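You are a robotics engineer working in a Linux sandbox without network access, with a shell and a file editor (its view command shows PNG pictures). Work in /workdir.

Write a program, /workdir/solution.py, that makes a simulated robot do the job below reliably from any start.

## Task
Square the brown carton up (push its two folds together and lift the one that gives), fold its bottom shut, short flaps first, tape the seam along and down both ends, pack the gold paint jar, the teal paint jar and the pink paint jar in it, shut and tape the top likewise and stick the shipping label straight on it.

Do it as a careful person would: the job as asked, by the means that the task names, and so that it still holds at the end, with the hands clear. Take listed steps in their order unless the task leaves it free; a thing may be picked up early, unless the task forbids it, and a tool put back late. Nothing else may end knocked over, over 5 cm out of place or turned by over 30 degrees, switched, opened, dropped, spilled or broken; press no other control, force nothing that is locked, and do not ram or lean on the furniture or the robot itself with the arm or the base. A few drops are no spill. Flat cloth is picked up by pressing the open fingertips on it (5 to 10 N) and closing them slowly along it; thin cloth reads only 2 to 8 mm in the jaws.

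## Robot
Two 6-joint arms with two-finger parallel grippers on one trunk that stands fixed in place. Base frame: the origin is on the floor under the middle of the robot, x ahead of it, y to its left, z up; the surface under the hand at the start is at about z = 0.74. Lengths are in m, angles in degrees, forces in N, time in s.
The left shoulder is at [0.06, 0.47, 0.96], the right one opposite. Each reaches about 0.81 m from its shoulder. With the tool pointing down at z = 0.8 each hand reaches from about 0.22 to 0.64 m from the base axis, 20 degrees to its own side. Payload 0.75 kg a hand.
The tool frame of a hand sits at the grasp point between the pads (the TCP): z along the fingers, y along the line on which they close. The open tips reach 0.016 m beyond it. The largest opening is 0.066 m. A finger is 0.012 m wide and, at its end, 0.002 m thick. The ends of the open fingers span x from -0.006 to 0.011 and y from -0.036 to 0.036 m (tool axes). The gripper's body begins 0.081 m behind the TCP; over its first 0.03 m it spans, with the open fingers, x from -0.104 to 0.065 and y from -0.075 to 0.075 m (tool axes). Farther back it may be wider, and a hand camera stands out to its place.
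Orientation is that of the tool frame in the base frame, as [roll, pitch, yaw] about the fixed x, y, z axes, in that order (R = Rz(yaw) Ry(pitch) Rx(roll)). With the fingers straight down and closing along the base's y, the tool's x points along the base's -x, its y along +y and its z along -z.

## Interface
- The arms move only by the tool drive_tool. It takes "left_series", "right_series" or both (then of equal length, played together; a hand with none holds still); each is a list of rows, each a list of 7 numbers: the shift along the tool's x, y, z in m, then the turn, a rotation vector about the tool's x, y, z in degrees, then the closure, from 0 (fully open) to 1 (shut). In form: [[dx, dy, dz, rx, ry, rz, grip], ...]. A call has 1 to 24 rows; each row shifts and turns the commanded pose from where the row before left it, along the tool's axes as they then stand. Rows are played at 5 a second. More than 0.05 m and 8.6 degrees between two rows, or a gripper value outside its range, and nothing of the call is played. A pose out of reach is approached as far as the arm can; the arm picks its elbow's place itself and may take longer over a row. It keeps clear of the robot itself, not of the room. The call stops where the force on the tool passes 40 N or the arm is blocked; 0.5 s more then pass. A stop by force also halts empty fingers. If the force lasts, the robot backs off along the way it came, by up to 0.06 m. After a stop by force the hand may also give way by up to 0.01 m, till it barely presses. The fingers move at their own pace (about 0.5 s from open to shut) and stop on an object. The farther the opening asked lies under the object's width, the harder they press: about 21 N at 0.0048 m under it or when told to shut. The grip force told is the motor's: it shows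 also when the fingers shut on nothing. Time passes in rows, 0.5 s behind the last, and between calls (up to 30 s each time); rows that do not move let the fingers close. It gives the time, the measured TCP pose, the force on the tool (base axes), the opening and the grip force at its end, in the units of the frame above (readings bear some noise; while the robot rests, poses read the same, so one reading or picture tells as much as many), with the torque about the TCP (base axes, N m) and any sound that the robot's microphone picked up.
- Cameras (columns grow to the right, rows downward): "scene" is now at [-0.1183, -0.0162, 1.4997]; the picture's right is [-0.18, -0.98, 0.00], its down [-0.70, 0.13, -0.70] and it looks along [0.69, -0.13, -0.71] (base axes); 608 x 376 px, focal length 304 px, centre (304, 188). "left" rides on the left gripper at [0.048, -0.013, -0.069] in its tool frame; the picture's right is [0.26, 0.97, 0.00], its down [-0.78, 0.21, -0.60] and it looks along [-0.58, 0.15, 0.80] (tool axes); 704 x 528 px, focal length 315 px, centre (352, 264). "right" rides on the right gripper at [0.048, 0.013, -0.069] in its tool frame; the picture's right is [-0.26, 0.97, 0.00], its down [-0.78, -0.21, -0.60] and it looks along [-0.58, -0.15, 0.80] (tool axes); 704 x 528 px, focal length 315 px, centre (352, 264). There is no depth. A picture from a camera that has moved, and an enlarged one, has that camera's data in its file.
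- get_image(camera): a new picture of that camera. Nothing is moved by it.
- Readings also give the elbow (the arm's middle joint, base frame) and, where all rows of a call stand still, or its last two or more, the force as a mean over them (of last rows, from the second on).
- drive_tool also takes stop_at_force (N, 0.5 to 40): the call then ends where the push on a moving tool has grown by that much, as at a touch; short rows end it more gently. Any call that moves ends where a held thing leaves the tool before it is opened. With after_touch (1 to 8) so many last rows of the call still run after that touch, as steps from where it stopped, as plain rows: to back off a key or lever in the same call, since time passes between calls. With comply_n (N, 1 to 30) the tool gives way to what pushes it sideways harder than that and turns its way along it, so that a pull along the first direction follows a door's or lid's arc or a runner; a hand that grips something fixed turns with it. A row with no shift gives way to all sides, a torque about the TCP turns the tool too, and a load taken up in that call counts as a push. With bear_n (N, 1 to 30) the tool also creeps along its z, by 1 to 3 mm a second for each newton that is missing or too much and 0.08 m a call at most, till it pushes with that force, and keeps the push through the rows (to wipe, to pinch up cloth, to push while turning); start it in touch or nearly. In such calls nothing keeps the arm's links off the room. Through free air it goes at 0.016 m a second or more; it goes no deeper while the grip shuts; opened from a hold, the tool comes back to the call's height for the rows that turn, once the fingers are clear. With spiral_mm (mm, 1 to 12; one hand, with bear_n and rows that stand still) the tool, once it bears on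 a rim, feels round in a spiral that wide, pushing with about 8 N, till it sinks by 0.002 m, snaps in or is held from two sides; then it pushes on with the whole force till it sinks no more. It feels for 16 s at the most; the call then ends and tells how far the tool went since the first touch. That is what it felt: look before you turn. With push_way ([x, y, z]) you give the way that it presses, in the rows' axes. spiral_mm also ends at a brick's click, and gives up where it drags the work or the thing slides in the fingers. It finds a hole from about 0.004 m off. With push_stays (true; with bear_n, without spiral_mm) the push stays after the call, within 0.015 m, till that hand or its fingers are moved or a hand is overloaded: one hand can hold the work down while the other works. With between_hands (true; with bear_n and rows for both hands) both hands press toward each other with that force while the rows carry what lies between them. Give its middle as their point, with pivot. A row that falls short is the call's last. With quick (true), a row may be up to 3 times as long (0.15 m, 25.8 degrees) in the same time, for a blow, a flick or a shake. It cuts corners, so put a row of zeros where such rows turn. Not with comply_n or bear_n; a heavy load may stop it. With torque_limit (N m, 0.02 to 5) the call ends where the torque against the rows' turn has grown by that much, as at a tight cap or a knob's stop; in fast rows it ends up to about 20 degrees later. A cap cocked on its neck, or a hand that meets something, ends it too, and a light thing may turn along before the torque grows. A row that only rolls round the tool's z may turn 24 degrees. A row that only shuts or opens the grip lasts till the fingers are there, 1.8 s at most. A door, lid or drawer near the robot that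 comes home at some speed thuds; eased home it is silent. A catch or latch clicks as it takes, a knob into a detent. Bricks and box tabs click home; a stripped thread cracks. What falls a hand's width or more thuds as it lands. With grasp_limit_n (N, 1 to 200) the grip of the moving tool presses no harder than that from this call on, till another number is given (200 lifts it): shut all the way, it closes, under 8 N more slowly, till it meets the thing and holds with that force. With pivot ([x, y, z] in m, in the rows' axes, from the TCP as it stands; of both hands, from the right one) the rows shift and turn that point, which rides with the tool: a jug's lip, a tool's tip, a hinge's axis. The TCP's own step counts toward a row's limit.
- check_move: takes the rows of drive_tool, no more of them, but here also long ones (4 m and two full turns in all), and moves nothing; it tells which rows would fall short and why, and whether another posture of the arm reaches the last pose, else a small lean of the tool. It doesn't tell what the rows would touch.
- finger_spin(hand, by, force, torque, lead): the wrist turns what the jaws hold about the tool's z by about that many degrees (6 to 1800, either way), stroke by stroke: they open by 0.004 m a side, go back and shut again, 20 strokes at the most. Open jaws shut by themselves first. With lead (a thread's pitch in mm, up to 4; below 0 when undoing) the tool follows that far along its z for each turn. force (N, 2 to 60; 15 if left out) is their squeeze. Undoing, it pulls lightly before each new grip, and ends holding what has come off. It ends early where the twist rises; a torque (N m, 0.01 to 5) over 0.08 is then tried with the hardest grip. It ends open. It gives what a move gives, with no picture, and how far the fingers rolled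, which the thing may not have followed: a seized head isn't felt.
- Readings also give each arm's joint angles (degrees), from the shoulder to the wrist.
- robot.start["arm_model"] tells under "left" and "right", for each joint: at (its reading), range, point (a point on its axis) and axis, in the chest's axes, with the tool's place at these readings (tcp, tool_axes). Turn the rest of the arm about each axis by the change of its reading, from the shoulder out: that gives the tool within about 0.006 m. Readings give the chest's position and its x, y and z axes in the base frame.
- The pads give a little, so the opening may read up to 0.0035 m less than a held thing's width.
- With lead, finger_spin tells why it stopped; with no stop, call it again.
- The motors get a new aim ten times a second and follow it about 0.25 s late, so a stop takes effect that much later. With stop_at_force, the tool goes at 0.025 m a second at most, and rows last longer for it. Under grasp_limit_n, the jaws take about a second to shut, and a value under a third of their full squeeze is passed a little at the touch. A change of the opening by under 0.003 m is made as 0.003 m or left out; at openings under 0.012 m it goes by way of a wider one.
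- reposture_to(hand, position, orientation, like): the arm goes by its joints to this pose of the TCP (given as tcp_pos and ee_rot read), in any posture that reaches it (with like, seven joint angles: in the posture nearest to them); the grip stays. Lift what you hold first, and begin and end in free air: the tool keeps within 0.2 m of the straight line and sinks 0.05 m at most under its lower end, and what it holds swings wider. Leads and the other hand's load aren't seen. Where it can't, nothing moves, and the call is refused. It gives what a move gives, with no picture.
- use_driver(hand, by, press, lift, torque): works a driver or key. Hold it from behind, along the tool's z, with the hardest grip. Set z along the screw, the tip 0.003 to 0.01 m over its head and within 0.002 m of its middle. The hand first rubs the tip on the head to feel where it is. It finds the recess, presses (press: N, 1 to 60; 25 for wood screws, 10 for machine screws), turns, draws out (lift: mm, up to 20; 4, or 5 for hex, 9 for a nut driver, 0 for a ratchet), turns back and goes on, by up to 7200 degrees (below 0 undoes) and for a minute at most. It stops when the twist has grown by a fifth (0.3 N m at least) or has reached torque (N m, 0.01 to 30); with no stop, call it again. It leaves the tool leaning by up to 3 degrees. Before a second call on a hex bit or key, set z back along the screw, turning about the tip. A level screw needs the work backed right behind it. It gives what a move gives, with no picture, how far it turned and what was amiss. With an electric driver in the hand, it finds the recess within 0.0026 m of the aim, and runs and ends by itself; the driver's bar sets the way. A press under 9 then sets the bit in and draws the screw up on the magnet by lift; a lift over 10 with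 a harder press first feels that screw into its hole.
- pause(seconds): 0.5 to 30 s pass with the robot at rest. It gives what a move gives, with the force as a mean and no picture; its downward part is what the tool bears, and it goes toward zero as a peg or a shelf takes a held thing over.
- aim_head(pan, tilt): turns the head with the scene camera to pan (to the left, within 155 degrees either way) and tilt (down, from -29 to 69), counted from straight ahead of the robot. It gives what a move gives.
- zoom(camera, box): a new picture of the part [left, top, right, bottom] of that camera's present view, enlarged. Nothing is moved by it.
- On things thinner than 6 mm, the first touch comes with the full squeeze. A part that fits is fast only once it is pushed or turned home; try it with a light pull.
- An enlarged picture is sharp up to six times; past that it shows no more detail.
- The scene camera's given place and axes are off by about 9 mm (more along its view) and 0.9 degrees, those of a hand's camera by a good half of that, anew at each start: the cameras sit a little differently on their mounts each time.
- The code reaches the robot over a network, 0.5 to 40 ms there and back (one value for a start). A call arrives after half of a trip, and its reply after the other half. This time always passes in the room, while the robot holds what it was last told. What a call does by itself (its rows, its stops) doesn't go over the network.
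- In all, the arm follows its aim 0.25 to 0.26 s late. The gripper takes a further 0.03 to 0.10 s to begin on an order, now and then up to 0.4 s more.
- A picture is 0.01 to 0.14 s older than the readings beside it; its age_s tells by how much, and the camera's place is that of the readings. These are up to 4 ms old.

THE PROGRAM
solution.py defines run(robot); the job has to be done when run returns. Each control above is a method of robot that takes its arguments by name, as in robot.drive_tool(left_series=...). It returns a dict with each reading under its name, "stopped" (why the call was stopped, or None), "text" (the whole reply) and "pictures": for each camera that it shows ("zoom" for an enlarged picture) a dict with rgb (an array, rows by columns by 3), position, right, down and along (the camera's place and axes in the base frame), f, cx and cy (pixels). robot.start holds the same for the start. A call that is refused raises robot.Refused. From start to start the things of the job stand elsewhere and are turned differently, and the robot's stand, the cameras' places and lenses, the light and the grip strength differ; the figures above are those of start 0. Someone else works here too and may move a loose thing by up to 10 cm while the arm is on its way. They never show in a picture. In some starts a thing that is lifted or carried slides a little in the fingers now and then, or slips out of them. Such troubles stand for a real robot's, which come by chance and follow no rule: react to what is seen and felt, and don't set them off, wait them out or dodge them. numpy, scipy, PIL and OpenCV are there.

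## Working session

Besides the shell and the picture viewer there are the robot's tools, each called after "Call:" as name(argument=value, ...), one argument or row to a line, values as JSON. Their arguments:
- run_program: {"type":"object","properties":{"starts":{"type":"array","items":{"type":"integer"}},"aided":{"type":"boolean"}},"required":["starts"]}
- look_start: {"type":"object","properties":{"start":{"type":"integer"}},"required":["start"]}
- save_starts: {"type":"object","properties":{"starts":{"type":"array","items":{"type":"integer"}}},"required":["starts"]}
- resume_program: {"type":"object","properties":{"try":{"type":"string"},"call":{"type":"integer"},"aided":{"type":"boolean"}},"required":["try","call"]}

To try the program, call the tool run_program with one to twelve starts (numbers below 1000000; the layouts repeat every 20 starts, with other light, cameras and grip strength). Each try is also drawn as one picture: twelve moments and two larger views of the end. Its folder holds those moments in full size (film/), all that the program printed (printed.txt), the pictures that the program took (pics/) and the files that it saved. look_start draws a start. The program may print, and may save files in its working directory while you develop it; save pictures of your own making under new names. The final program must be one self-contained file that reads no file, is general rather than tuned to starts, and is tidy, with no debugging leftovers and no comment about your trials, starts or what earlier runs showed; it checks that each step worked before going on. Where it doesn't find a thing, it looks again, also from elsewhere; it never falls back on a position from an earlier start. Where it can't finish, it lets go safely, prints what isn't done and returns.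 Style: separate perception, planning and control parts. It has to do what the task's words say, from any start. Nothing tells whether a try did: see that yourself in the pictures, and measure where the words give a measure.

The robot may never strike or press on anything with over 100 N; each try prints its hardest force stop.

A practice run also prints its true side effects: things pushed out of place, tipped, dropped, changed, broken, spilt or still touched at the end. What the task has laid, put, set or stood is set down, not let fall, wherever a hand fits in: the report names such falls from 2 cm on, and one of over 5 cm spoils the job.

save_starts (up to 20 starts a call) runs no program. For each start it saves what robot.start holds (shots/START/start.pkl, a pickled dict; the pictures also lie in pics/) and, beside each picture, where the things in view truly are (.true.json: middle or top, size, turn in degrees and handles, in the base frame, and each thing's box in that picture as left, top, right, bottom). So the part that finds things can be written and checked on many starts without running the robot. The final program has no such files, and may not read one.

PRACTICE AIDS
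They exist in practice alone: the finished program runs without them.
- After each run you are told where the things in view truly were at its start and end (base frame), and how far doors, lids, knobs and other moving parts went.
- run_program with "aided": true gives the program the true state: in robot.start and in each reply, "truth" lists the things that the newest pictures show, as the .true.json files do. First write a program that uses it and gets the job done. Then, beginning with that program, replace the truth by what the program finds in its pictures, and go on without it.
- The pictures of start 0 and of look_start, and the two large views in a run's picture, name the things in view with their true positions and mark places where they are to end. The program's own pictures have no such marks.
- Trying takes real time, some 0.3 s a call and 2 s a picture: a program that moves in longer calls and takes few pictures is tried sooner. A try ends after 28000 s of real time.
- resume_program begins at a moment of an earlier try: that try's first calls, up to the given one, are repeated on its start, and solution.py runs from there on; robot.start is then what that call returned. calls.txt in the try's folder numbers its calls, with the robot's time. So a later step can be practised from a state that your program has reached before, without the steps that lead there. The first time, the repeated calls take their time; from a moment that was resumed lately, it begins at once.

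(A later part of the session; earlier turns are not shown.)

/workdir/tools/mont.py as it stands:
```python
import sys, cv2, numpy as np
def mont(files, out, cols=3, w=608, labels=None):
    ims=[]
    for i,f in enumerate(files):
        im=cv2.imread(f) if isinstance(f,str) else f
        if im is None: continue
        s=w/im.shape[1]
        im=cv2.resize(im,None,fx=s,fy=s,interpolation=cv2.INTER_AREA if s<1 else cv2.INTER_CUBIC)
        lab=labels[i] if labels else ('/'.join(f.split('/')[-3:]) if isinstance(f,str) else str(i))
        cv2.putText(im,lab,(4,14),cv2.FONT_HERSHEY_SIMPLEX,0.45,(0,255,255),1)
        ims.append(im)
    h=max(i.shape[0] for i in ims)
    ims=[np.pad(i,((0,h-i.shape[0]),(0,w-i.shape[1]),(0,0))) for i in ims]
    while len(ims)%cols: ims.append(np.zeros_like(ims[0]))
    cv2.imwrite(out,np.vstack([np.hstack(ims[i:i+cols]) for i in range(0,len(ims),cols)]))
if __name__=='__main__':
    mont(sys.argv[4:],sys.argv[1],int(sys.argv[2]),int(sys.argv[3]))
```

```bash
cd /workdir; cat src/f_job.py | tail -n +341
```

```text
        inward = both(lambda hand: SIDE[hand] * first.pose.R[:, 0])
        arms.feel(0.04, together=True, **inward)
        gaps = both(lambda hand: (hugging((first, 0, 0))[hand][0].p - arms.want(hand).p) @ inward[hand])
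        arms.move(**hugging((first, -0.002, 0)))
        self.carton = last
        arms.move(**hugging(*way, (last, -0.002, 0.002)), step=0.02, swing=7, between_hands=True, bear_n=9)
        arms.move(**hugging((last, 0.05, 0.002)), step=0.008)
        arms.move(**hugging((last, 0.06, 0.1)))
        arms.park()
        require(self.see_carton({"roll": UPSIDE_DOWN}).roll == LYING, "the carton does not lie on its side")

    # ----- shutting and taping ------------------------------------------------------------------------

    def fold_shorts(self):
        """Pushes both short flaps in, then breaks their creases by pinching each against its wall."""
        arms, carton = self.arms, self.see_carton()

        def pushing(*points):
            return both(lambda hand: [push_short(carton, hand, *point) for point in points])

        def pinching(*points):
            return both(lambda hand: [astride(carton, hand, *point) if isinstance(point, tuple) else point for point in points])

        arms.approach(closure(PUSHING_GAP), **pushing((-15, 0.06), (115,)))
        arms.move(**pushing((-15, 0.04)))
        arms.settle(*HANDS)
        self.carton_stayed()
        arms.move(**pushing(*((angle,) for angle in (-15, 0, 15, 30, 45, 60, 75, 90, 103, 116, 90, 60)), (45, 0.03)), step=0.008)
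        self.carton = carton.but(flaps=(60, 0))
        arms.move(**pinching((-0.02, 0.065), OPEN, (-0.01, 0.055)), step=0.015)
        arms.move(**pinching((-0.012, 0.01), (-0.016, -0.025), closure(0.04), (-0.008, -0.025), closure(0.025), (-0.004, -0.025),
                             SHUT, SHUT), step=0.008)
        pinched = all(0.0025 < arms.opening(hand) < 0.011 for hand in HANDS)
        arms.move(**pinching(closure(0.03), (-0.01, -0.025), OPEN, (-0.016, -0.025), (-0.016, 0.09)), step=0.008)
        arms.park()
        self.carton = carton.but(flaps=SHORTS_IN)
        require(pinched, "a short flap was not pinched")

    def fold_longs(self, carton):
        """Both hands fold the long flaps to a roof; the left one, its jaws astride the ridge, presses that flat and holds it."""
        arms, angles = self.arms, (-18, 0, 12, 24, 36, 48, 58)
        left = [push_long(carton, "left", angle + np.interp(angle, (0, 24), (0, 8))) for angle in angles]
        right = [push_long(carton, "right", angle) for angle in angles]
        arms.approach({"left": OPEN, "right": closure(HOLDING_GAP)}, left=[left[0].shifted(0.06 * UP), *left, on_seam(carton, 0, 0)],
                      right=[right[0].shifted(0.06 * UP), *right])
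        arms.move(left=left[0].shifted(0.04 * UP), right=right[0].shifted(0.04 * UP))
        arms.settle(*HANDS)
        self.carton_stayed()
        arms.move(left=left, right=right, step=0.007)
        arms.move(left=[on_seam(carton, -0.004, 0.024), on_seam(carton, -0.002, 0.012)], step=0.006, swing=4)
        arms.move(right=right[-1] @ Pose((0, 0, -0.07)), step=0.012)
        arms.move(left=(on_seam(carton, 0, -0.014), closure(HOLDING_GAP)), step=0.006)
        arms.park("right")
        self.carton = carton.but(flaps=FLAPS_SHUT, skew=0.0)
        return self.see_carton()

    def hover_over_gun(self):
        """Gives the gun once it has stayed where it was seen. If someone has moved it, that is its place from then on."""
        for _ in range(ATTEMPTS):
            before, gun = self.gun, self.see_gun()
            if before is not None and norm(gun.p - before.p) > 0.025:
                self.gun_home = gun
            down, rise, _ = gun_pickup(gun)
            self.arms.approach(OPEN, right=[down[0].shifted(0, 0, 0.04), *down, *rise])
            self.arms.move(right=down[0].toward(down[1], 0.15))
            self.arms.settle("right")
            if filled(self.eyes.close_up(gun.p, 0.25), "vivid", placed(gun, GUN_ROLL + GUN_RED)) > 0.7:
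                return gun
            self.arms.park("right")
        raise Trouble("the tape gun does not stay in its place")

    def take_gun(self):
        arms = self.arms
        down, rise, spin = gun_pickup(self.hover_over_gun())
        self.gun = None
        arms.move(right=down[1], step=0.015)
        pressed = max(0.0, -arms.lag("right")[2] - 0.003)
        arms.move(right=[down[1].shifted(0, 0, pressed), SHUT, SHUT])
        arms.hold("right", "tape gun")
        arms.move(right=rise, step=0.015)
        arms.move(right=spin, step=0.025, swing=7)

    def return_gun(self):
        """Allows for how far from its place the gun ended before."""
        arms = self.arms
        down, rise, spin = gun_pickup(self.gun_home.shifted(-self.gun_drift), askew=10)
        way = spin[::-1] + [rise[-1], down[1].shifted(0, 0, 0.07)]
        arms.glide(right=[posture_for("right", way + [down[1]])])
        arms.move(right=way[1:], step=0.025, swing=7)
        arms.move(right=down[1].shifted(0, 0, 0.002), step=0.008)
        arms.move(right=[OPEN, OPEN, down[0], down[0].shifted(0, 0, 0.05)], step=0.015)
        arms.park("right")
        self.gun = self.gun_home
        self.gun_drift = np.clip(self.gun_drift + self.see_gun() @ GUN_MIDDLE - self.gun_home @ GUN_MIDDLE, -0.03, 0.03)

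    def tidy_gun(self):
        def in_place():
            off = self.gun_home.inverse() @ self.gun
            return norm(off @ GUN_MIDDLE - GUN_MIDDLE) < 0.038 and abs(off.yaw) < 26

        if not in_place():
            self.take_gun()
            self.return_gun()
        require(in_place(), "the tape gun is not back in its place")

    def roll(self, carton, *points, step=0.005):
        """Takes the roller through the points and gives what was heard: the tape rips wherever it takes hold."""
        heard = len(self.arms.sounds)
        self.arms.move(right=[taping(carton, self.grip, *point) for point in points], step=step, swing=3)
        return self.arms.sounds[heard:]

    def press(self, carton, points, where):
        """Goes on through the points till the tape takes hold, and gives that point."""
        point = next((point for point in points if "rip" in self.roll(carton, point)), None)
        require(point is not None, f"the tape did not stick to the {where}")
        return point

    def tape_far_wall(self, carton):
        """Presses the tape on, rolls it down the wall and up to the edge, and ends over the top.

        The later the wall is met, the farther out and the lower the roller is than it looks. Gives by how much.
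        """
        roll, self.grip = partial(self.roll, carton), SWUNG_GRIP
        self.arms.glide(right=[posture_for("right", [taping(carton, self.grip, *point) for point in TAPE_ROUTE])])
        roll((0.16, 0.04, -20), step=0.02)
        self.see_grip()
        roll((0.16, 0.04, -25), (0.155, -0.01, -25), step=0.02)
        self.see_grip()
        roll((0.15, -0.015, -25))
        along, *_ = self.press(carton, [(u, -0.015, -25) for u in np.arange(0.118, 0.07, -0.005)], "far wall")
        late = 0.85 * (0.107 - along)
        for push in (0.004, 0.009, 0.014):
            roll((along - push, late - 0.018, -25), (along - push, late - 0.032, -25))
            roll((along - push, late - 0.016, -25))
            held = "rip" in roll((along - push, late + 0.018, -25))
            roll((0.13 - late, late + 0.024, -25), step=0.01)
            if held:
                break
            roll((0.145, 0.02, -25), (0.14, late - 0.018, -25), step=0.01)
        roll((0.13, 0.04, -20), (0.112, 0.045, -5), (0.1, 0.045, 8), step=0.01)
        return late

    def tape_top(self, carton, late):
        """On the way the left hand leaves the seam to the roller and rests lightly beside it."""
        arms, roll = self.arms, partial(self.roll, carton)

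        def roll_to(along, z):
            return self.press(carton, [(along - late, z - deeper, 8) for deeper in (0, 0.005, 0.01)], "top")[1]

        self.see_grip()
        roll((0.092 - late, 0.03, 8), step=0.01)
        along, z, _ = self.press(carton, [(0.092 - late - 0.002 * k, 0.008 - 0.005 * k, 8) for k in range(7)], "top")
        roll((along, z - 0.005, 8))
        z = roll_to(0.04, z - 0.005)
        arms.move(left=[arms.want("left").shifted(0, 0, 0.03), SHUT, beside_seam(carton, -0.04, 0.08, 0.045),
                        beside_seam(carton, 0, 0.08, 0.04)], step=0.015)
        z = roll_to(-0.03, roll_to(0.005, z))
        arms.move(left=[beside_seam(carton, 0, 0.05, up) for up in (0.038, 0.025)], step=0.008)
        arms.feel(0.05, left=-UP)
        arms.move(left=arms.want("left").shifted(0, 0, -0.004))
        roll((-0.102 - late, roll_to(-0.065, z), 8))
        roll((-0.105 - late, 0.03, 8), (-0.12, 0.033, 25), (-0.138, 0.028, 50), (-0.137, 0.015, 64), step=0.008)

    def tape_near_wall(self, carton, began):
        """Dabs lower and lower till the tape takes hold, which may be on the edge, and rolls it down from a little below that.

        Gives whether the tape has held together till it got round the edge.
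        """
        roll = partial(self.roll, carton)

        def dabs():
            for height in (0.012, 0, -0.012, -0.024):
                roll((-0.137, height + 0.012, 68), (-0.132, height - 0.004, 68), step=0.008)
                yield from ((-0.105 + 0.01 * k, height + 0.0055 * k, 70 + 2 * k, 0.003 + 0.004 * k) for k in range(3))

        self.see_grip()
        along, z, *stance = self.press(carton, dabs(), "near wall")
        whole = "snap" not in self.arms.sounds[began:]
        roll((-0.137, z - 0.004, 68), (-0.132, z - 0.022, 68), step=0.008)
        any("snap" in roll((along + 0.003, z - down, *stance)) for down in (0.018, 0.033, 0.046, 0.058))
        roll((-0.13, 0, 68), (-0.15, 0.04, 40), (-0.16, 0.06, 15), step=0.01)
        roll((-0.1, 0.1, 0), (0.06, 0.12, -10), step=0.02)
        return whole

    def shut_and_tape(self):
        arms, carton = self.arms, self.fold_longs(self.see_carton({"flaps": SHORTS_IN}, {"flaps": HALF_SHUT}))
        self.take_gun()
        late = self.tape_far_wall(carton)
        began = len(arms.sounds)
        self.tape_top(carton, late)
        whole = self.tape_near_wall(carton, began)
        arms.move(left=[beside_seam(carton, 0, 0.055, 0.028), (beside_seam(carton, 0, 0.06, 0.05), OPEN), OPEN], step=0.01)
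        arms.park("left")
        self.return_gun()
        carton = self.see_carton({"flaps": HALF_SHUT})
        require(whole, "the tape tore off")
        require(is_taped(self.eyes.close_up(carton.p, 0.18), carton), "the tape does not run along the seam and down the wall")
        if carton.is_tube:
            self.carton = lying_after(carton)

    # ----- the label ----------------------------------------------------------------------------------

    def take_label(self, label, tilt, azimuth):
        """Feels for the feeder's top and front, then pinches the end that juts out. Gives what the arm's reading is off by."""
        arms, off = self.arms, np.zeros(3)

        def grip(**offsets):
            return label_grip(label.shifted(off), tilt, azimuth=azimuth, **offsets)

        arms.approach(SHUT, left=label_route(label, self.carton, tilt, azimuth))
        arms.move(left=grip(along=0.03, up=0.04))
        arms.settle("left")
        arms.move(left=grip(along=0.03, up=0.02), step=0.008)
        arms.feel(0.05, left=-UP)
        off += UP * (arms.tip("left")[2] - FEEDER_TOP - 0.007)
        arms.move(left=[grip(along=0.03, up=0.015), grip(along=-0.045, up=0.015), closure(0.035), grip(along=-0.045)], step=0.015)
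        arms.settle("left")
        arms.move(left=grip(along=0.004), step=0.008)
        arms.feel(0.045, left=label.R[:, 0])
        off += label.R[:, 0] * ((arms.pose("left").p - grip().p) @ label.R[:, 0] - 0.0195)
        arms.move(left=[grip(along=0.003), SHUT, SHUT], step=0.008)
        arms.move(left=[grip(along=-back, up=up) for back, up in
                        ((0, 0.008), (0.01, 0.015), (0.03, 0.02), (0.06, 0.03), (0.11, 0.05))], step=0.005)
        arms.move(left=grip(along=-0.11, up=0.11))
        return off

    def aim_label(self, correction, azimuth):
        """Holds the label over the carton and sets it straight by eye. Gives the correction to the hand's pose for that."""
        for _ in range(ATTEMPTS):
            shown = label_shown(self.carton)
            self.arms.move(left=laying(shown, correction, azimuth), step=0.012, swing=4)
            self.arms.settle("left")
            carton, _ = self.glimpse_carton()
            if not is_near(carton, self.carton):
                self.carton = carton
                continue
            miss = seen(find_hanging_label(self.eyes.close_up(carton.rim.p, 0.14), label_pinch(shown)), "label in the hand")
            correction = miss.inverse() @ correction
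            if norm(miss.p) < 0.005 and norm(turn_of(miss.R)) < 3.5:
                break
        return correction

    def stick_label(self):
        """The left hand lays the label on, far end first; the right one tacks that end and then presses the rest down."""
        arms, label, carton = self.arms, self.see_label(), self.see_carton()
        room = Room(self.furniture + [carton.shape.reshape(-1, 3)], self.table_edge)
        tilt, azimuth = plan_label(room, label, carton)
        correction = self.aim_label(Pose(self.take_label(label, tilt, azimuth) @ label.R), azimuth)
        place = label_place(self.carton)

        def grips(*points):
            return [laying(place, correction, azimuth, *point) for point in points]

        arms.move(left=grips((0.017, 0.07), (0.015, 0.05), (0.011, 0.04), (0.007, 0.028), (0.004, 0.015), (0.003, 0.01)), step=0.005)
        arms.feel(0.03, left=-UP)
        arms.move(left=arms.want("left").shifted(0, 0, 0.005))
        arms.approach(SHUT, right=[on_label(place, 0.04, 0, 0.05)])
        arms.move(right=on_label(place, 0.04, 0, 0.018))
        arms.feel(0.04, right=-UP)
        down = (place.inverse() @ arms.want("right") @ FINGERTIP)[2] - 0.001
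        arms.move(left=[(arms.want("left").shifted(0, 0, 0.005), closure(0.012)), *grips((-0.012, 0.01), (-0.04, 0.014))], step=0.005)
        arms.move(left=grips((-0.08, 0.05)))
        arms.park("left")
        for spot in ((0, 0), (-0.04, 0.02), (-0.04, -0.018), (0.04, -0.018), (0.04, 0.02)):
            arms.move(right=[arms.want("right").shifted(0, 0, 0.02), *(on_label(place, *spot, z) for z in (down + 0.02, down))], step=0.008)
        arms.move(right=arms.want("right").shifted(0, 0, 0.04))
        arms.park("right")
        stuck = find_label(self.eyes.close_up(place.p, 0.14), place.p[2], (place.yaw,), place.p)
        require(stuck is not None and abs(wrap(stuck.yaw - place.yaw, 180)) < 10 and norm(stuck.p - place.p) < 0.02,
                "the label is not straight on the carton")

    # ----- the whole ----------------------------------------------------------------------------------

    def let_go(self):
        """Puts back a jar or the tape gun, leaves anything else where it is, and parks the arms."""
        arms = self.arms
        arms.relax()
        if arms.holds("right") == "tape gun":
            arms.move(right=arms.want("right").shifted(unit(arms.want("right").p - self.carton.p) * 0.03 + 0.08 * UP), step=0.015)
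        if arms.holds("left") == "jar":
            height = max(arms.want("left").p[2], self.jar_home.p[2] + 0.19)
            arms.move(left=[Pose((*pose.p[:2], height), pose.R) for pose in (arms.want("left"), self.jar_home)])
            self.set_jar_down(self.jar_home)
        free = [hand for hand in HANDS if arms.holds(hand) != "tape gun" and hand not in arms.parked()]
        if free:
            arms.move(**{hand: [closure(min(FULL_OPENING, arms.opening(hand) + 0.008))] * 2 for hand in free})
            with suppress(Trouble):
                arms.move(**{hand: arms.want(hand) @ Pose((0, 0, -0.04)) for hand in free}, step=0.012)
            arms.park(*free)
        if arms.holds("right"):
            self.return_gun()

    def succeeds(self, name, step, *arguments):
        try:
            step(*arguments)
            return True
        except (Trouble, self.arms.robot.Refused) as trouble:
            print(f"Trying to {name}: {trouble}.")
            return False

    def attempt(self, *step):
        for _ in range(ATTEMPTS):
            if self.succeeds(*step):
                return True
            if not any(self.succeeds("let go", self.let_go) for _ in range(ATTEMPTS)):
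                break
        return False


def run(robot):
    job = Job(robot)
    steps = job.steps()
    while steps and job.attempt(*steps[0]):
        del steps[0]
    print("Not done: " + ", ".join(name for name, *_ in steps) + "." if steps else "The carton is packed, taped and labelled.")
```

```bash
cd /workdir; ls runs | tail -14; for s in 61 68 73 84 87 89 92 99; do ls runs/110_start$s/pics/*_right.png | tr '\n' ' '; echo; done; cat src/z_dev.py
```

```text
108_start80
109_start62
110_start61
110_start66
110_start68
110_start73
110_start82
110_start83
110_start84
110_start87
110_start89
110_start92
110_start94
110_start99
runs/110_start61/pics/000_right.png runs/110_start61/pics/362_right.png runs/110_start61/pics/662_right.png 
runs/110_start68/pics/000_right.png runs/110_start68/pics/342_right.png runs/110_start68/pics/604_right.png 
runs/110_start73/pics/000_right.png runs/110_start73/pics/342_right.png runs/110_start73/pics/618_right.png 
runs/110_start84/pics/000_right.png runs/110_start84/pics/544_right.png runs/110_start84/pics/803_right.png 
runs/110_start87/pics/000_right.png runs/110_start87/pics/368_right.png runs/110_start87/pics/629_right.png 
runs/110_start89/pics/000_right.png runs/110_start89/pics/330_right.png runs/110_start89/pics/598_right.png 
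runs/110_start92/pics/000_right.png runs/110_start92/pics/350_right.png runs/110_start92/pics/627_right.png 
runs/110_start99/pics/000_right.png runs/110_start99/pics/462_right.png runs/110_start99/pics/746_right.png 

# ---------------- development harness (not part of the final program) ----------------
import pickle, os, sys, time, traceback, dataclasses
np.set_printoptions(precision=4, suppress=True, linewidth=250)
_LOG = open('log.txt', 'w')
def log(*a): print(*a, file=_LOG, flush=True)
def mm(v): return '[' + ' '.join(str(int(round(x * 1000))) for x in np.ravel(v)) + ']'
def ii(v): return '[' + ' '.join(str(int(round(x))) for x in np.ravel(v)) + ']'
def true_carton(T, top=False):
    """pose in the program's convention, skew, flap angles"""
    T = {n[13:]: t for n, t in T.items() if n.startswith('brown carton') and 'inside' not in n}
    if len(T) < 4: return None
    th = [t['now'] if n != 'back wall' else 180 - t['now'] for n, t in T.items() if n.endswith('wall')]; th = th[0] if th else 90
    s = .15 * vec(-cos(th), sin(th), 0); n = vec(sin(th), cos(th), 0); h = .00175
    mid = {'front': -s / 2 - (0, h, 0), 'back': s / 2 + (0, h, 0), 'left': vec(.11, 0, 0) + h * n, 'right': vec(-.11, 0, 0) - h * n}; a = []; b = []
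    for name, t in T.items():
        w = name.split()
        if not w: a.append(mid['front']); b.append(t['centre'])
        elif w[-1] == 'wall': a.append(mid[w[0]]); b.append(t['centre'])
        elif w[-1] == 'flap': a.append(mid[w[0]] + vec(0, 0, (.048 if w[0] in ('front', 'back') else .044) * (1 if w[1] == 'top' else -1))); b.append(t['pivot'])
    a, b = np.array(a), np.array(b); R = Rotation.align_vectors(b - b.mean(0), a - a.mean(0))[0].as_matrix()
    K = Pose(b.mean(0) - R @ a.mean(0), R @ np.diag((-1, -1, 1) if top else (-1, 1, -1)))
    return K, (th - 90 if top else 90 - th), {''.join(w[0] for w in n.split()): t['now'] for n, t in T.items() if n.endswith('flap')}
def heading_roll(K):
    heading = atan(K.R[1, 0], K.R[0, 0]) + 90; z = rz(-heading) @ K.R[:, 2]
    return wrap(heading), wrap(atan(z[0], z[2]) + 90) - 90, np.degrees(np.arcsin(K.R[2, 0]))
class Spy:
    def __init__(s, robot):
        s._r = robot; s.start = robot.start; s.Refused = robot.Refused; s.n = 0; s.T = {}; s.fresh = {}; s.job = None; s.hist = {}; s.cT = {}; s.upd(robot.start); s.last = ''
    def upd(s, r):
        if r.get('truth'): s.fresh = {t['name']: t for t in r['truth']}; s.T.update(s.fresh); s.hist[s.n] = s.fresh
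        if true_carton(s.fresh): s.cT = s.fresh
    def top(s): return not s.job.carton.is_tube
    def carton(s):
        t = true_carton(s.fresh, s.top())
        if not t: return ''
        K, skew, fl = t
        return f"C{mm(K.p)} hrt{ii(heading_roll(K))} sk{skew:.0f} " + ' '.join(f'{k}={v:.0f}' for k, v in sorted(fl.items()) if abs(v) > 2.5)
    def where(s):
        f = sys._getframe(2); out = []
        while f:
            if isinstance(f.f_locals.get('self'), Job) and f.f_code.co_name not in ('attempt', 'succeeds', '<lambda>', '<genexpr>'): out.append(f'{f.f_code.co_name}:{f.f_lineno}')
            f = f.f_back
        return out[0] if out else ''
    def __getattr__(s, name):
        def f(**kw):
            try: r = getattr(s._r, name)(**kw)
            except s.Refused as e: s.n += 1; log(f'#{s.n} !! REFUSED', name, e); raise
            s.n += 1; s.upd(r); line = f"#{s.n} {s.where()}"
            if name == 'drive_tool':
                for h in HANDS:
                    if h + '_series' in kw:
                        p = np.array(r[h + '_tcp_pos']); w = s.job.arms.want(h); R = Rotation.from_euler('xyz', r[h + '_ee_rot'], degrees=True).as_matrix(); rot = turn_of(R @ w.R.T)
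                        line += f" |{h[0]} p{mm(p)} e{mm(p - w.p)}" + (f" r{ii(rot)}" if norm(rot) > 2.5 else '') + f" F{ii(r[h + '_ft_force'])} w{r[h + '_width'] * 1000:.1f}"
                c = s.carton()
                log(line, '|| ' + c if c != s.last else '', s.extra()); s.last = c
            elif name in ('zoom', 'get_image'): log(line, name, kw.get('camera'))
            extra = [l for l in r['text'].split('\n') if 'heard' in l or 'out of reach' in l or 'would meet' in l]
            if r.get('stopped') or extra: log(f'#{s.n} !!', r.get('stopped') or '', ' '.join(extra)[:260])
            return r
        return f
    def roller(s):
        g = s.fresh.get('red tape gun')
        if not g or g['centre'][2] < .8 or not g.get('handles'): return None
        Gm = s.job.arms.pose('right') @ SWUNG_GRIP.inverse(); I = Gm.inverse(); a, b = I @ g['centre'], I @ g['handles'][0]; e = a - b
        R = ry(atan(-e[2], e[0])) @ rz(atan(e[1], norm(e[::2])) - 10); return Gm @ Pose((a + b) / 2 - R @ (-.188, .042, 0), R)
    def extra(s):
        G = s.roller() if s.job.arms.opening('right') > .015 and s.where().startswith(('roll', 'tape_')) else None
        if G:
            G = s.job.carton.rim.inverse() @ G if not (t := true_carton(s.fresh, s.top())) else (t[0] @ Pose((0, 0, .048))).inverse() @ G; n = G.R[:, 0]
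            return f"roller{mm(G.p)} lean{atan(n[0], -n[2]):.0f} side{atan(n[1], norm(n[::2])):.0f}"
        if 'label' in s.where() and (t := s.fresh.get('shipping label')):
            K = true_carton(s.cT, True); rel = K and norm((K[0].inverse() @ t['centre'])[:2]) < .15
            return f"label{mm(K[0].inverse() @ t['centre']) + 'rel' if rel else mm(t['centre'])} yaw{wrap(t['yaw'] + 90 - (K[0].yaw if rel else 0), 180):.0f} tilt{t['tilt']} z{mm(t['foot_top_z'])}"
        if 'jar' in s.where() and (t := true_carton(s.fresh, s.top())) and s.top():
            return ' '.join(f"{c}{mm(t[0].inverse() @ j['centre'])}t{j['tilt']}" for c in JARS if (j := s.fresh.get(c + ' paint jar')) and norm((t[0].inverse() @ j['centre'])[:2]) < .12)
        return ''
def encode(o):
    if isinstance(o, Pose): return ('@Pose', o.p, o.R)
    if isinstance(o, Carton): return ('@Carton', dataclasses.astuple(o))
    if isinstance(o, (View, Arm, Arms, Eyes)): return ('@' + type(o).__name__, encode({k: v for k, v in vars(o).items() if k not in ('robot', 'reading', 'hsv')}))
    if isinstance(o, dict): return {k: encode(v) for k, v in o.items()}
    if isinstance(o, list): return [encode(v) for v in o]
    return o
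def decode(o):
    if isinstance(o, tuple) and o and isinstance(o[0], str) and o[0][0] == '@':
        if o[0] == '@Pose': return Pose(*o[1:])
        if o[0] == '@Carton': return Carton(*o[1])
        x = object.__new__(globals()[o[0][1:]]); vars(x).update(decode(o[1])); vars(x).pop('hsv', 0); return x
    if isinstance(o, dict): return {k: decode(v) for k, v in o.items()}
    if isinstance(o, list): return [decode(v) for v in o]
    return o
def spied(name, after):
    old = getattr(Job, name)
    def new(job, *a, **k):
        r = old(job, *a, **k); after(job, job.arms.robot, r, *a); return r
    setattr(Job, name, new)
def _carton(job, spy, r, *a):
    t = true_carton(spy.cT, spy.top()); c = job.carton
    log('>> saw carton', mm((c.x, c.y)), f'h{c.heading:.1f} roll{c.roll:.0f} sk{c.skew:.1f} fl{c.flaps[1]}', *(('ERR', mm(c.p - t[0].p), f'h{wrap(c.heading - heading_roll(t[0])[0]):.1f} sk{c.skew - t[1]:.1f}') if t else ()))
def _jar(job, spy, r, colour):
    t = spy.fresh.get(colour + ' paint jar'); log('>> saw', colour, mm(r[:2]), *(('ERR', mm((r - t['centre'])[:2]), 'tilt', t['tilt']) if t else ()))
def _gun(job, spy, r):
    t = spy.fresh.get('red tape gun'); G = t and Pose(t['centre'], rz(t['yaw'])) @ Pose((.1415, -.0505, 0))
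    log('>> saw gun', mm(r.p[:2]), f'{r.yaw:.0f}', *(('ERR at grip', mm(G.inverse() @ (r @ TAKING_GRIP.p) - TAKING_GRIP.p), f'{r.yaw - G.yaw:.1f}') if t else ()))
def _label(job, spy, r):
    t = spy.fresh.get('shipping label'); log('>> saw label', mm(r.p[:2]), f'{r.yaw:.0f}', *(('ERR', mm(r.p - t['centre']), f"{wrap(r.yaw - t['yaw'] - 90, 180):.1f}") if t else ()))
def _grip(job, spy, r):
    r = job.grip
    G = job.arms.pose('right') @ r.inverse(); t = spy.roller(); I = job.carton.rim.inverse()
    log('>> saw grip', mm(r.p), f'pitch{atan(r.R[0, 2], -r.R[2, 2]):.0f} roller', mm(I @ G.p), *(('ERR', mm(I @ G.p - I @ t.p)) if t else ()), f"grip{job.arms.reading['right_gripper_force']}")
    _GRIPS.append(dict(view=encode(job.eyes.zoomed), tool=encode(job.arms.pose('right')), true=encode(t), carton=encode(job.carton))); pickle.dump(_GRIPS, open('grips.pkl', 'wb'))
_GRIPS = []; _close_up = Eyes.close_up
def _cu(eyes, *a): Eyes.zoomed = _close_up(eyes, *a); return Eyes.zoomed
Eyes.close_up = _cu
for _n, _f in (('see_grip', _grip), ('see_carton', _carton), ('see_jar', _jar), ('see_gun', _gun), ('see_label', _label)): spied(_n, _f)
def _logged(name):
    old = globals()[name]
    def new(*a, **k):
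        r = old(*a, **k); log('>>', name, f'{mm(r.p)} {r.yaw:.0f} {ii(turn_of(r.R))}' if isinstance(r, Pose) else r); return r
    globals()[name] = new
for _n in ('find_hanging_label', 'find_label', 'is_taped', 'lies_in', 'find_leaflet', 'table_grey', 'find_table_edge'): _logged(_n)
_filled = filled
def filled(view, name, shape):
    r = _filled(view, name, shape)
    if sys._getframe(1).f_code.co_name in ('hover_over_gun', 'stick_label'): log('>> filled', name, f'{r:.2f}')
    return r
_SEEN = []; _SPY = []; _find_carton = find_carton
def find_carton(view, guess, *a):
    r = _find_carton(view, guess, *a)
    if _SPY: _SEEN.append(dict(view=encode(view), guess=encode(guess), others=encode(list(a)), found=encode(r), T=_SPY[0].cT, n=_SPY[0].n))
    return r
def _plan(name):
    old = globals()[name]
    def new(*a, **k):
        t = time.time(); r = old(*a, **k)
        f = lambda x: f'C{mm((x.x, x.y))}h{x.heading:.0f}' if isinstance(x, Carton) else np.round(x, 3).tolist() if isinstance(x, (float, np.ndarray)) else x
        log('>>', name, *map(f, r if isinstance(r, tuple) else [r]), f'strain {_STRAIN[0]:.2f} ({time.time() - t:.0f}s)'); return r
    globals()[name] = new
_STRAIN = [0]; _easiest = easiest
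def easiest(strain, *a):
    x = _easiest(strain, *a); _STRAIN[0] = strain(x); return x
for _n in [n for n in globals() if n.startswith('plan_')]: _plan(_n)
def run(robot):
    if RESUME: Eyes.__init__ = lambda *a: None
    spy = Spy(robot); job = spy.job = Job(spy); first = 0; t0 = time.time(); _SPY[:] = [spy]
    if RESUME:
        d = pickle.load(open(RESUME, 'rb')); vars(job).update(decode(d['job'])); spy.n = d['n']; first = d['index']; spy.T = {**d['T'], **spy.T}; spy.cT = spy.cT or d['T']
        job.arms.robot = job.eyes.robot = spy; job.arms.reading = robot.start
    steps = job.steps(); vars(job).setdefault('jar_home', None); vars(job).setdefault('gun_drift', np.zeros(3)); vars(job).setdefault('overbends', list(OVERBENT_SKEWS)); [vars(a).setdefault('parked', True) for a in job.arms.arms.values()]; vars(job.eyes).setdefault('hand_greys', dict(left=128., right=128.))
    global print
    print = lambda *a, **k: __builtins__['print'](*a, **k) if k else (log('>> SAYS', *a), sys.stdout.write(' '.join(map(str, a)) + '\n'))
    try:
        for index in range(first, min(len(steps), STOP + 1) + 1):
            pickle.dump(dict(job=encode(vars(job)), n=spy.n, index=index, T=spy.T), open(f'st_{index}.pkl', 'wb'))
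            if index == min(len(steps), STOP + 1): log(f'=== {index} END (after call {spy.n}, t={job.arms.reading["time_s"]}, real {time.time() - t0:.0f})'); break
            log(f'=== {index} {steps[index][0]} (after call {spy.n}, t={job.arms.reading["time_s"]}, real {time.time() - t0:.0f})')
            if not job.attempt(*steps[index]): log('=== GAVE UP'); break
    except Exception: log('=== CRASH', traceback.format_exc()); sys.stdout.write(traceback.format_exc()[-600:])
    pickle.dump(spy.hist, open('truth.pkl', 'wb')); pickle.dump(_SEEN, open('seen.pkl', 'wb'))
    if BLIND_END: robot.aim_head(pan=0, tilt=-29); robot.get_image(camera='scene')
```

```bash
cd /workdir; cat src/e_control.py
```

```text
# =====================================================================================================
# Control
# =====================================================================================================

OPEN, SHUT = 0.0, 1.0
MOST_ROWS = 24
EASING = (0.015, 0.006, 0.002)
FEELING_STEP = 0.0022
WIDTHS = {"jar": (0.036, 0.056), "tape gun": (0.017, 0.03), "carton": (0.0012, 0.012)}


class Trouble(Exception):
    """A step did not work."""


def closure(opening):
    return 1 - opening / FULL_OPENING


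def both(way):
    return {hand: way(hand) for hand in HANDS}


class Arm:
    """Turns wanted poses into rows. Each joint is led by its friction and its sag, so that it gets there."""

    def __init__(self, hand, pose, joints):
        self.hand, self.grip, self.trim, self.holds, self.parked = hand, OPEN, np.zeros(6), None, False
        self.restart(pose, joints)

    def restart(self, pose, joints):
        self.want = self.sent = pose
        self.joints, self.way = joints_near(self.hand, pose, joints), np.zeros(6)

    def led(self):
        """What to ask for so that the tool comes to rest at the wanted pose."""
        out = norm((self.want @ (0, 0, -0.1) - shoulder(self.hand))[:2])
        friction = vec(0.14, 0.12 + 2.1 * out, 0.46, 0.18, 0.25, 0.2)
        sag = vec(0, 3.35 * out - 0.27, 0.42, 0, 0, 0)
        return tool_at(self.hand, self.joints + self.way * friction - sag - self.trim)

    def row_to(self, pose, grip):
        joints = joints_near(self.hand, pose, self.joints)
        self.way = np.clip(self.way + wrap(joints - self.joints) / 0.15, -1, 1)
        self.want, self.joints, self.grip, self.parked = pose, joints, grip, False
        self.holds = self.holds if grip == SHUT else None
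        step = self.sent.inverse() @ self.led()
        shift, rotation = step.p, turn_of(step.R)
        share = min(1, 0.049 / max(norm(shift), 1e-9), 8.5 / max(norm(rotation), 1e-9))
        self.sent = self.sent @ Pose(share * shift, turn(share * rotation))
        return [float(x) for x in (*(share * shift), *(share * rotation), grip)]

    def learn_trim(self, measured):
        joints = joints_near(self.hand, measured, self.joints)
        self.trim = np.clip(self.trim + 0.55 * wrap(joints - self.joints), -2.5, 2.5)
        self.joints = joints


class Arms:
    """Moves the hands through poses in the base frame."""

    def __init__(self, robot):
        self.robot, self.reading, self.sounds = robot, robot.start, []
        self.arms = both(lambda hand: Arm(hand, self.pose(hand), self.joints(hand)))

    def call(self, name, **arguments):
        self.reading = getattr(self.robot, name)(**arguments)
        for line in self.reading["text"].splitlines():
            if line.startswith("heard:"):
                self.sounds += line[6:].replace(",", " ").split()

    def pose(self, hand):
        R = Rotation.from_euler("xyz", self.reading[hand + "_ee_rot"], degrees=True).as_matrix()
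        return Pose(self.reading[hand + "_tcp_pos"], R)

    def joints(self, hand):
        return np.delete(self.reading[hand + "_joint angles"], 2)

    def tip(self, hand):
        return self.pose(hand) @ FINGERTIP

    def want(self, hand):
        return self.arms[hand].want

    def lag(self, hand):
        """What the hand is short of the wanted place; it grows with the push on what the hand touches."""
        return self.want(hand).p - self.pose(hand).p

    def force(self, hand):
        return vec(*self.reading[hand + "_ft_force"])

    def opening(self, hand):
        return self.reading[hand + "_width"]

    def hold(self, hand, thing):
        """Checks that the thing is in the shut hand, now and after each call till the hand is opened."""
        least, most = WIDTHS[thing]
        self.arms[hand].holds = thing if least < self.opening(hand) < most else None
        if not self.holds(hand):
            raise Trouble(f"the {thing} is not in the hand")

    def holds(self, hand):
        return self.arms[hand].holds

    def relax(self):
        """Takes the pressure off whatever the hands touch."""
        busy = [hand for hand in HANDS if hand not in self.parked()]
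        if busy:
            self.move(**{hand: self.pose(hand).shifted(0, 0, 0.002) for hand in busy})

    def play(self, rows, **arguments):
        """Plays rows of a pose and a closure for each hand that moves; a call that ends early is taken up again."""
        breaks = 0
        while rows:
            series = {hand + "_series": [self.arms[hand].row_to(*row[hand]) for row in rows[:MOST_ROWS]] for hand in rows[0]}
            self.call("drive_tool", **series, **arguments)
            stopped, short = self.reading["stopped"], re.search("out of reach.*", self.reading["text"])
            for hand, arm in self.arms.items():
                if stopped or (short and hand in rows[0]):
                    arm.restart(self.pose(hand), self.joints(hand))
                    arm.sent = arm.led()
                arm.joints = joints_near(hand, arm.want, self.joints(hand))
                if arm.holds:
                    self.hold(hand, arm.holds)
            if stopped and "left the tool" not in stopped:
                raise Trouble("a hand met something")
            breaks += bool(short) and not re.search(r"short by 0\.0(0|1\b)", short[0])
            if breaks > 3:
                raise Trouble("a hand could not reach its place")
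            row = re.search(r"row (\d+)", stopped or (short[0] if short else ""))
            rows = rows[min(int(row[1]), max(len(rows) - 1, 1)) if row else MOST_ROWS:]

    def move(self, step=0.03, swing=6.0, **arguments):
        """left, right: a pose, a closure, a pair of them or a list of such entries; both lists are played together."""
        paths = {hand: arguments.pop(hand) for hand in HANDS if hand in arguments}
        paths = {hand: path if isinstance(path, list) else [path] for hand, path in paths.items()}
        now = {hand: (self.want(hand), self.arms[hand].grip) for hand in paths}
        rows, last = [], max(map(len, paths.values())) - 1
        for index in range(last + 1):
            goal, count, size = {}, 1, 0
            for hand, path in paths.items():
                entry, (pose, grip) = path[min(index, len(path) - 1)], now[hand]
                goal[hand] = entry if isinstance(entry, tuple) else (entry, grip) if isinstance(entry, Pose) else (pose, entry)
                way = pose.inverse() @ goal[hand][0]
                shift, angle = norm(way.p), norm(turn_of(way.R))
                needed = max(shift / step, angle / swing, wrist_travel(hand, pose, goal[hand][0]) / 9)
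                count, size = max(count, int(np.ceil(needed - 1e-6))), max(size, shift + 0.003 * angle)
            shares = [(k + 1) / count for k in range(count)]
            if index == last:
                shares[-1:] = [1 - left / size for left in EASING if left < 0.7 * size / count] + [1]
            rows += [{hand: (now[hand][0].toward(pose, share), grip) for hand, (pose, grip) in goal.items()}
                     for share in shares]
            now = goal
        if "bear_n" in arguments:  # the push lasts for one call only
            rows = [rows[round(k)] for k in np.linspace(0, len(rows) - 1, min(len(rows), MOST_ROWS))]
        self.play(rows, **arguments)

    def glide(self, pace=1.0, **ways):
        """left, right: lists of joints, between which each joint turns evenly."""
        rows, now = [], {hand: self.arms[hand].joints for hand in ways}
        for leg in zip(*ways.values()):
            goal = dict(zip(ways, leg))
            count = max(rows_between(hand, now[hand], goal[hand], pace) for hand in ways)
            shares = [(k + 1) / count for k in range(count)]
            rows += [{hand: (tool_at(hand, now[hand] + share * (goal[hand] - now[hand])), self.arms[hand].grip)
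                      for hand in ways} for share in shares]
            now = goal
        self.play(rows)

    def park(self, *hands):
        """Takes the hands up and out to the sides, and there brings the robot's own aim into step with ours."""
        hands = hands or HANDS
        for hand in hands:
            self.arms[hand].trim = np.zeros(6)
        self.glide(**{hand: way_out(hand, self.arms[hand].joints) for hand in hands})
        for hand in hands:
            pose, joints = self.want(hand), self.arms[hand].joints
            self.call("reposture_to", hand=hand, position=pose.p.tolist(), like=np.insert(joints, 2, 0).tolist(),
                      orientation=Rotation.from_matrix(pose.R).as_euler("xyz", degrees=True).tolist())
            self.arms[hand].restart(pose, joints)
            self.arms[hand].parked = True

    def parked(self):
        return [hand for hand in HANDS if self.arms[hand].parked]

    def approach(self, grip, **paths):
        """From the sides to the first pose of each path, in a posture from which the rest can be played."""
        for hand in paths:
            self.arms[hand].grip = grip[hand] if isinstance(grip, dict) else grip
        self.glide(**{hand: way_in(hand, path) for hand, path in paths.items()})

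    def settle(self, *hands):
        """In free air: takes out most of what is left between the wanted and the read pose."""
        off = [hand for hand in hands if norm(self.lag(hand)) > 0.004]
        for hand in off:
            self.arms[hand].learn_trim(self.pose(hand))
        if off:
            self.move(**{hand: self.want(hand) for hand in off})

    def feel(self, reach, together=False, **ways):
        """Moves each hand on along its way till it is held back; if together, all go on till all are.

        A stretched arm shows the touch by its lag and a folded one by the force, which has less friction in it upward.
        """
        least = dict.fromkeys(ways, np.inf)
        for _ in range(int(reach / FEELING_STEP) + 1):
            least = {hand: min(least[hand], self.lag(hand) @ way) for hand, way in ways.items()}
            free = [hand for hand, way in ways.items()
                    if self.lag(hand) @ way < max(least[hand], -0.001) + 0.0038 and -self.force(hand) @ way < 25 - 10 * abs(way[2])]
            if not free:
                return
            self.move(**{hand: self.want(hand).shifted(FEELING_STEP * ways[hand]) for hand in (ways if together else free)})
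        raise Trouble("a hand felt nothing where it should")
```

```bash
cd /workdir; python3 tools/mont.py v/far.png 4 480 runs/110_start61/pics/362_right.png runs/110_start61/pics/662_right.png runs/110_start68/pics/342_right.png runs/110_start68/pics/604_right.png runs/110_start73/pics/342_right.png runs/110_start73/pics/618_right.png runs/110_start87/pics/368_right.png runs/110_start87/pics/629_right.png runs/110_start89/pics/330_right.png runs/110_start89/pics/598_right.png runs/110_start92/pics/350_right.png runs/110_start92/pics/627_right.png runs/110_start99/pics/462_right.png runs/110_start99/pics/746_right.png runs/110_start84/pics/544_right.png runs/110_start84/pics/803_right.png
```

```text
(no output)
```

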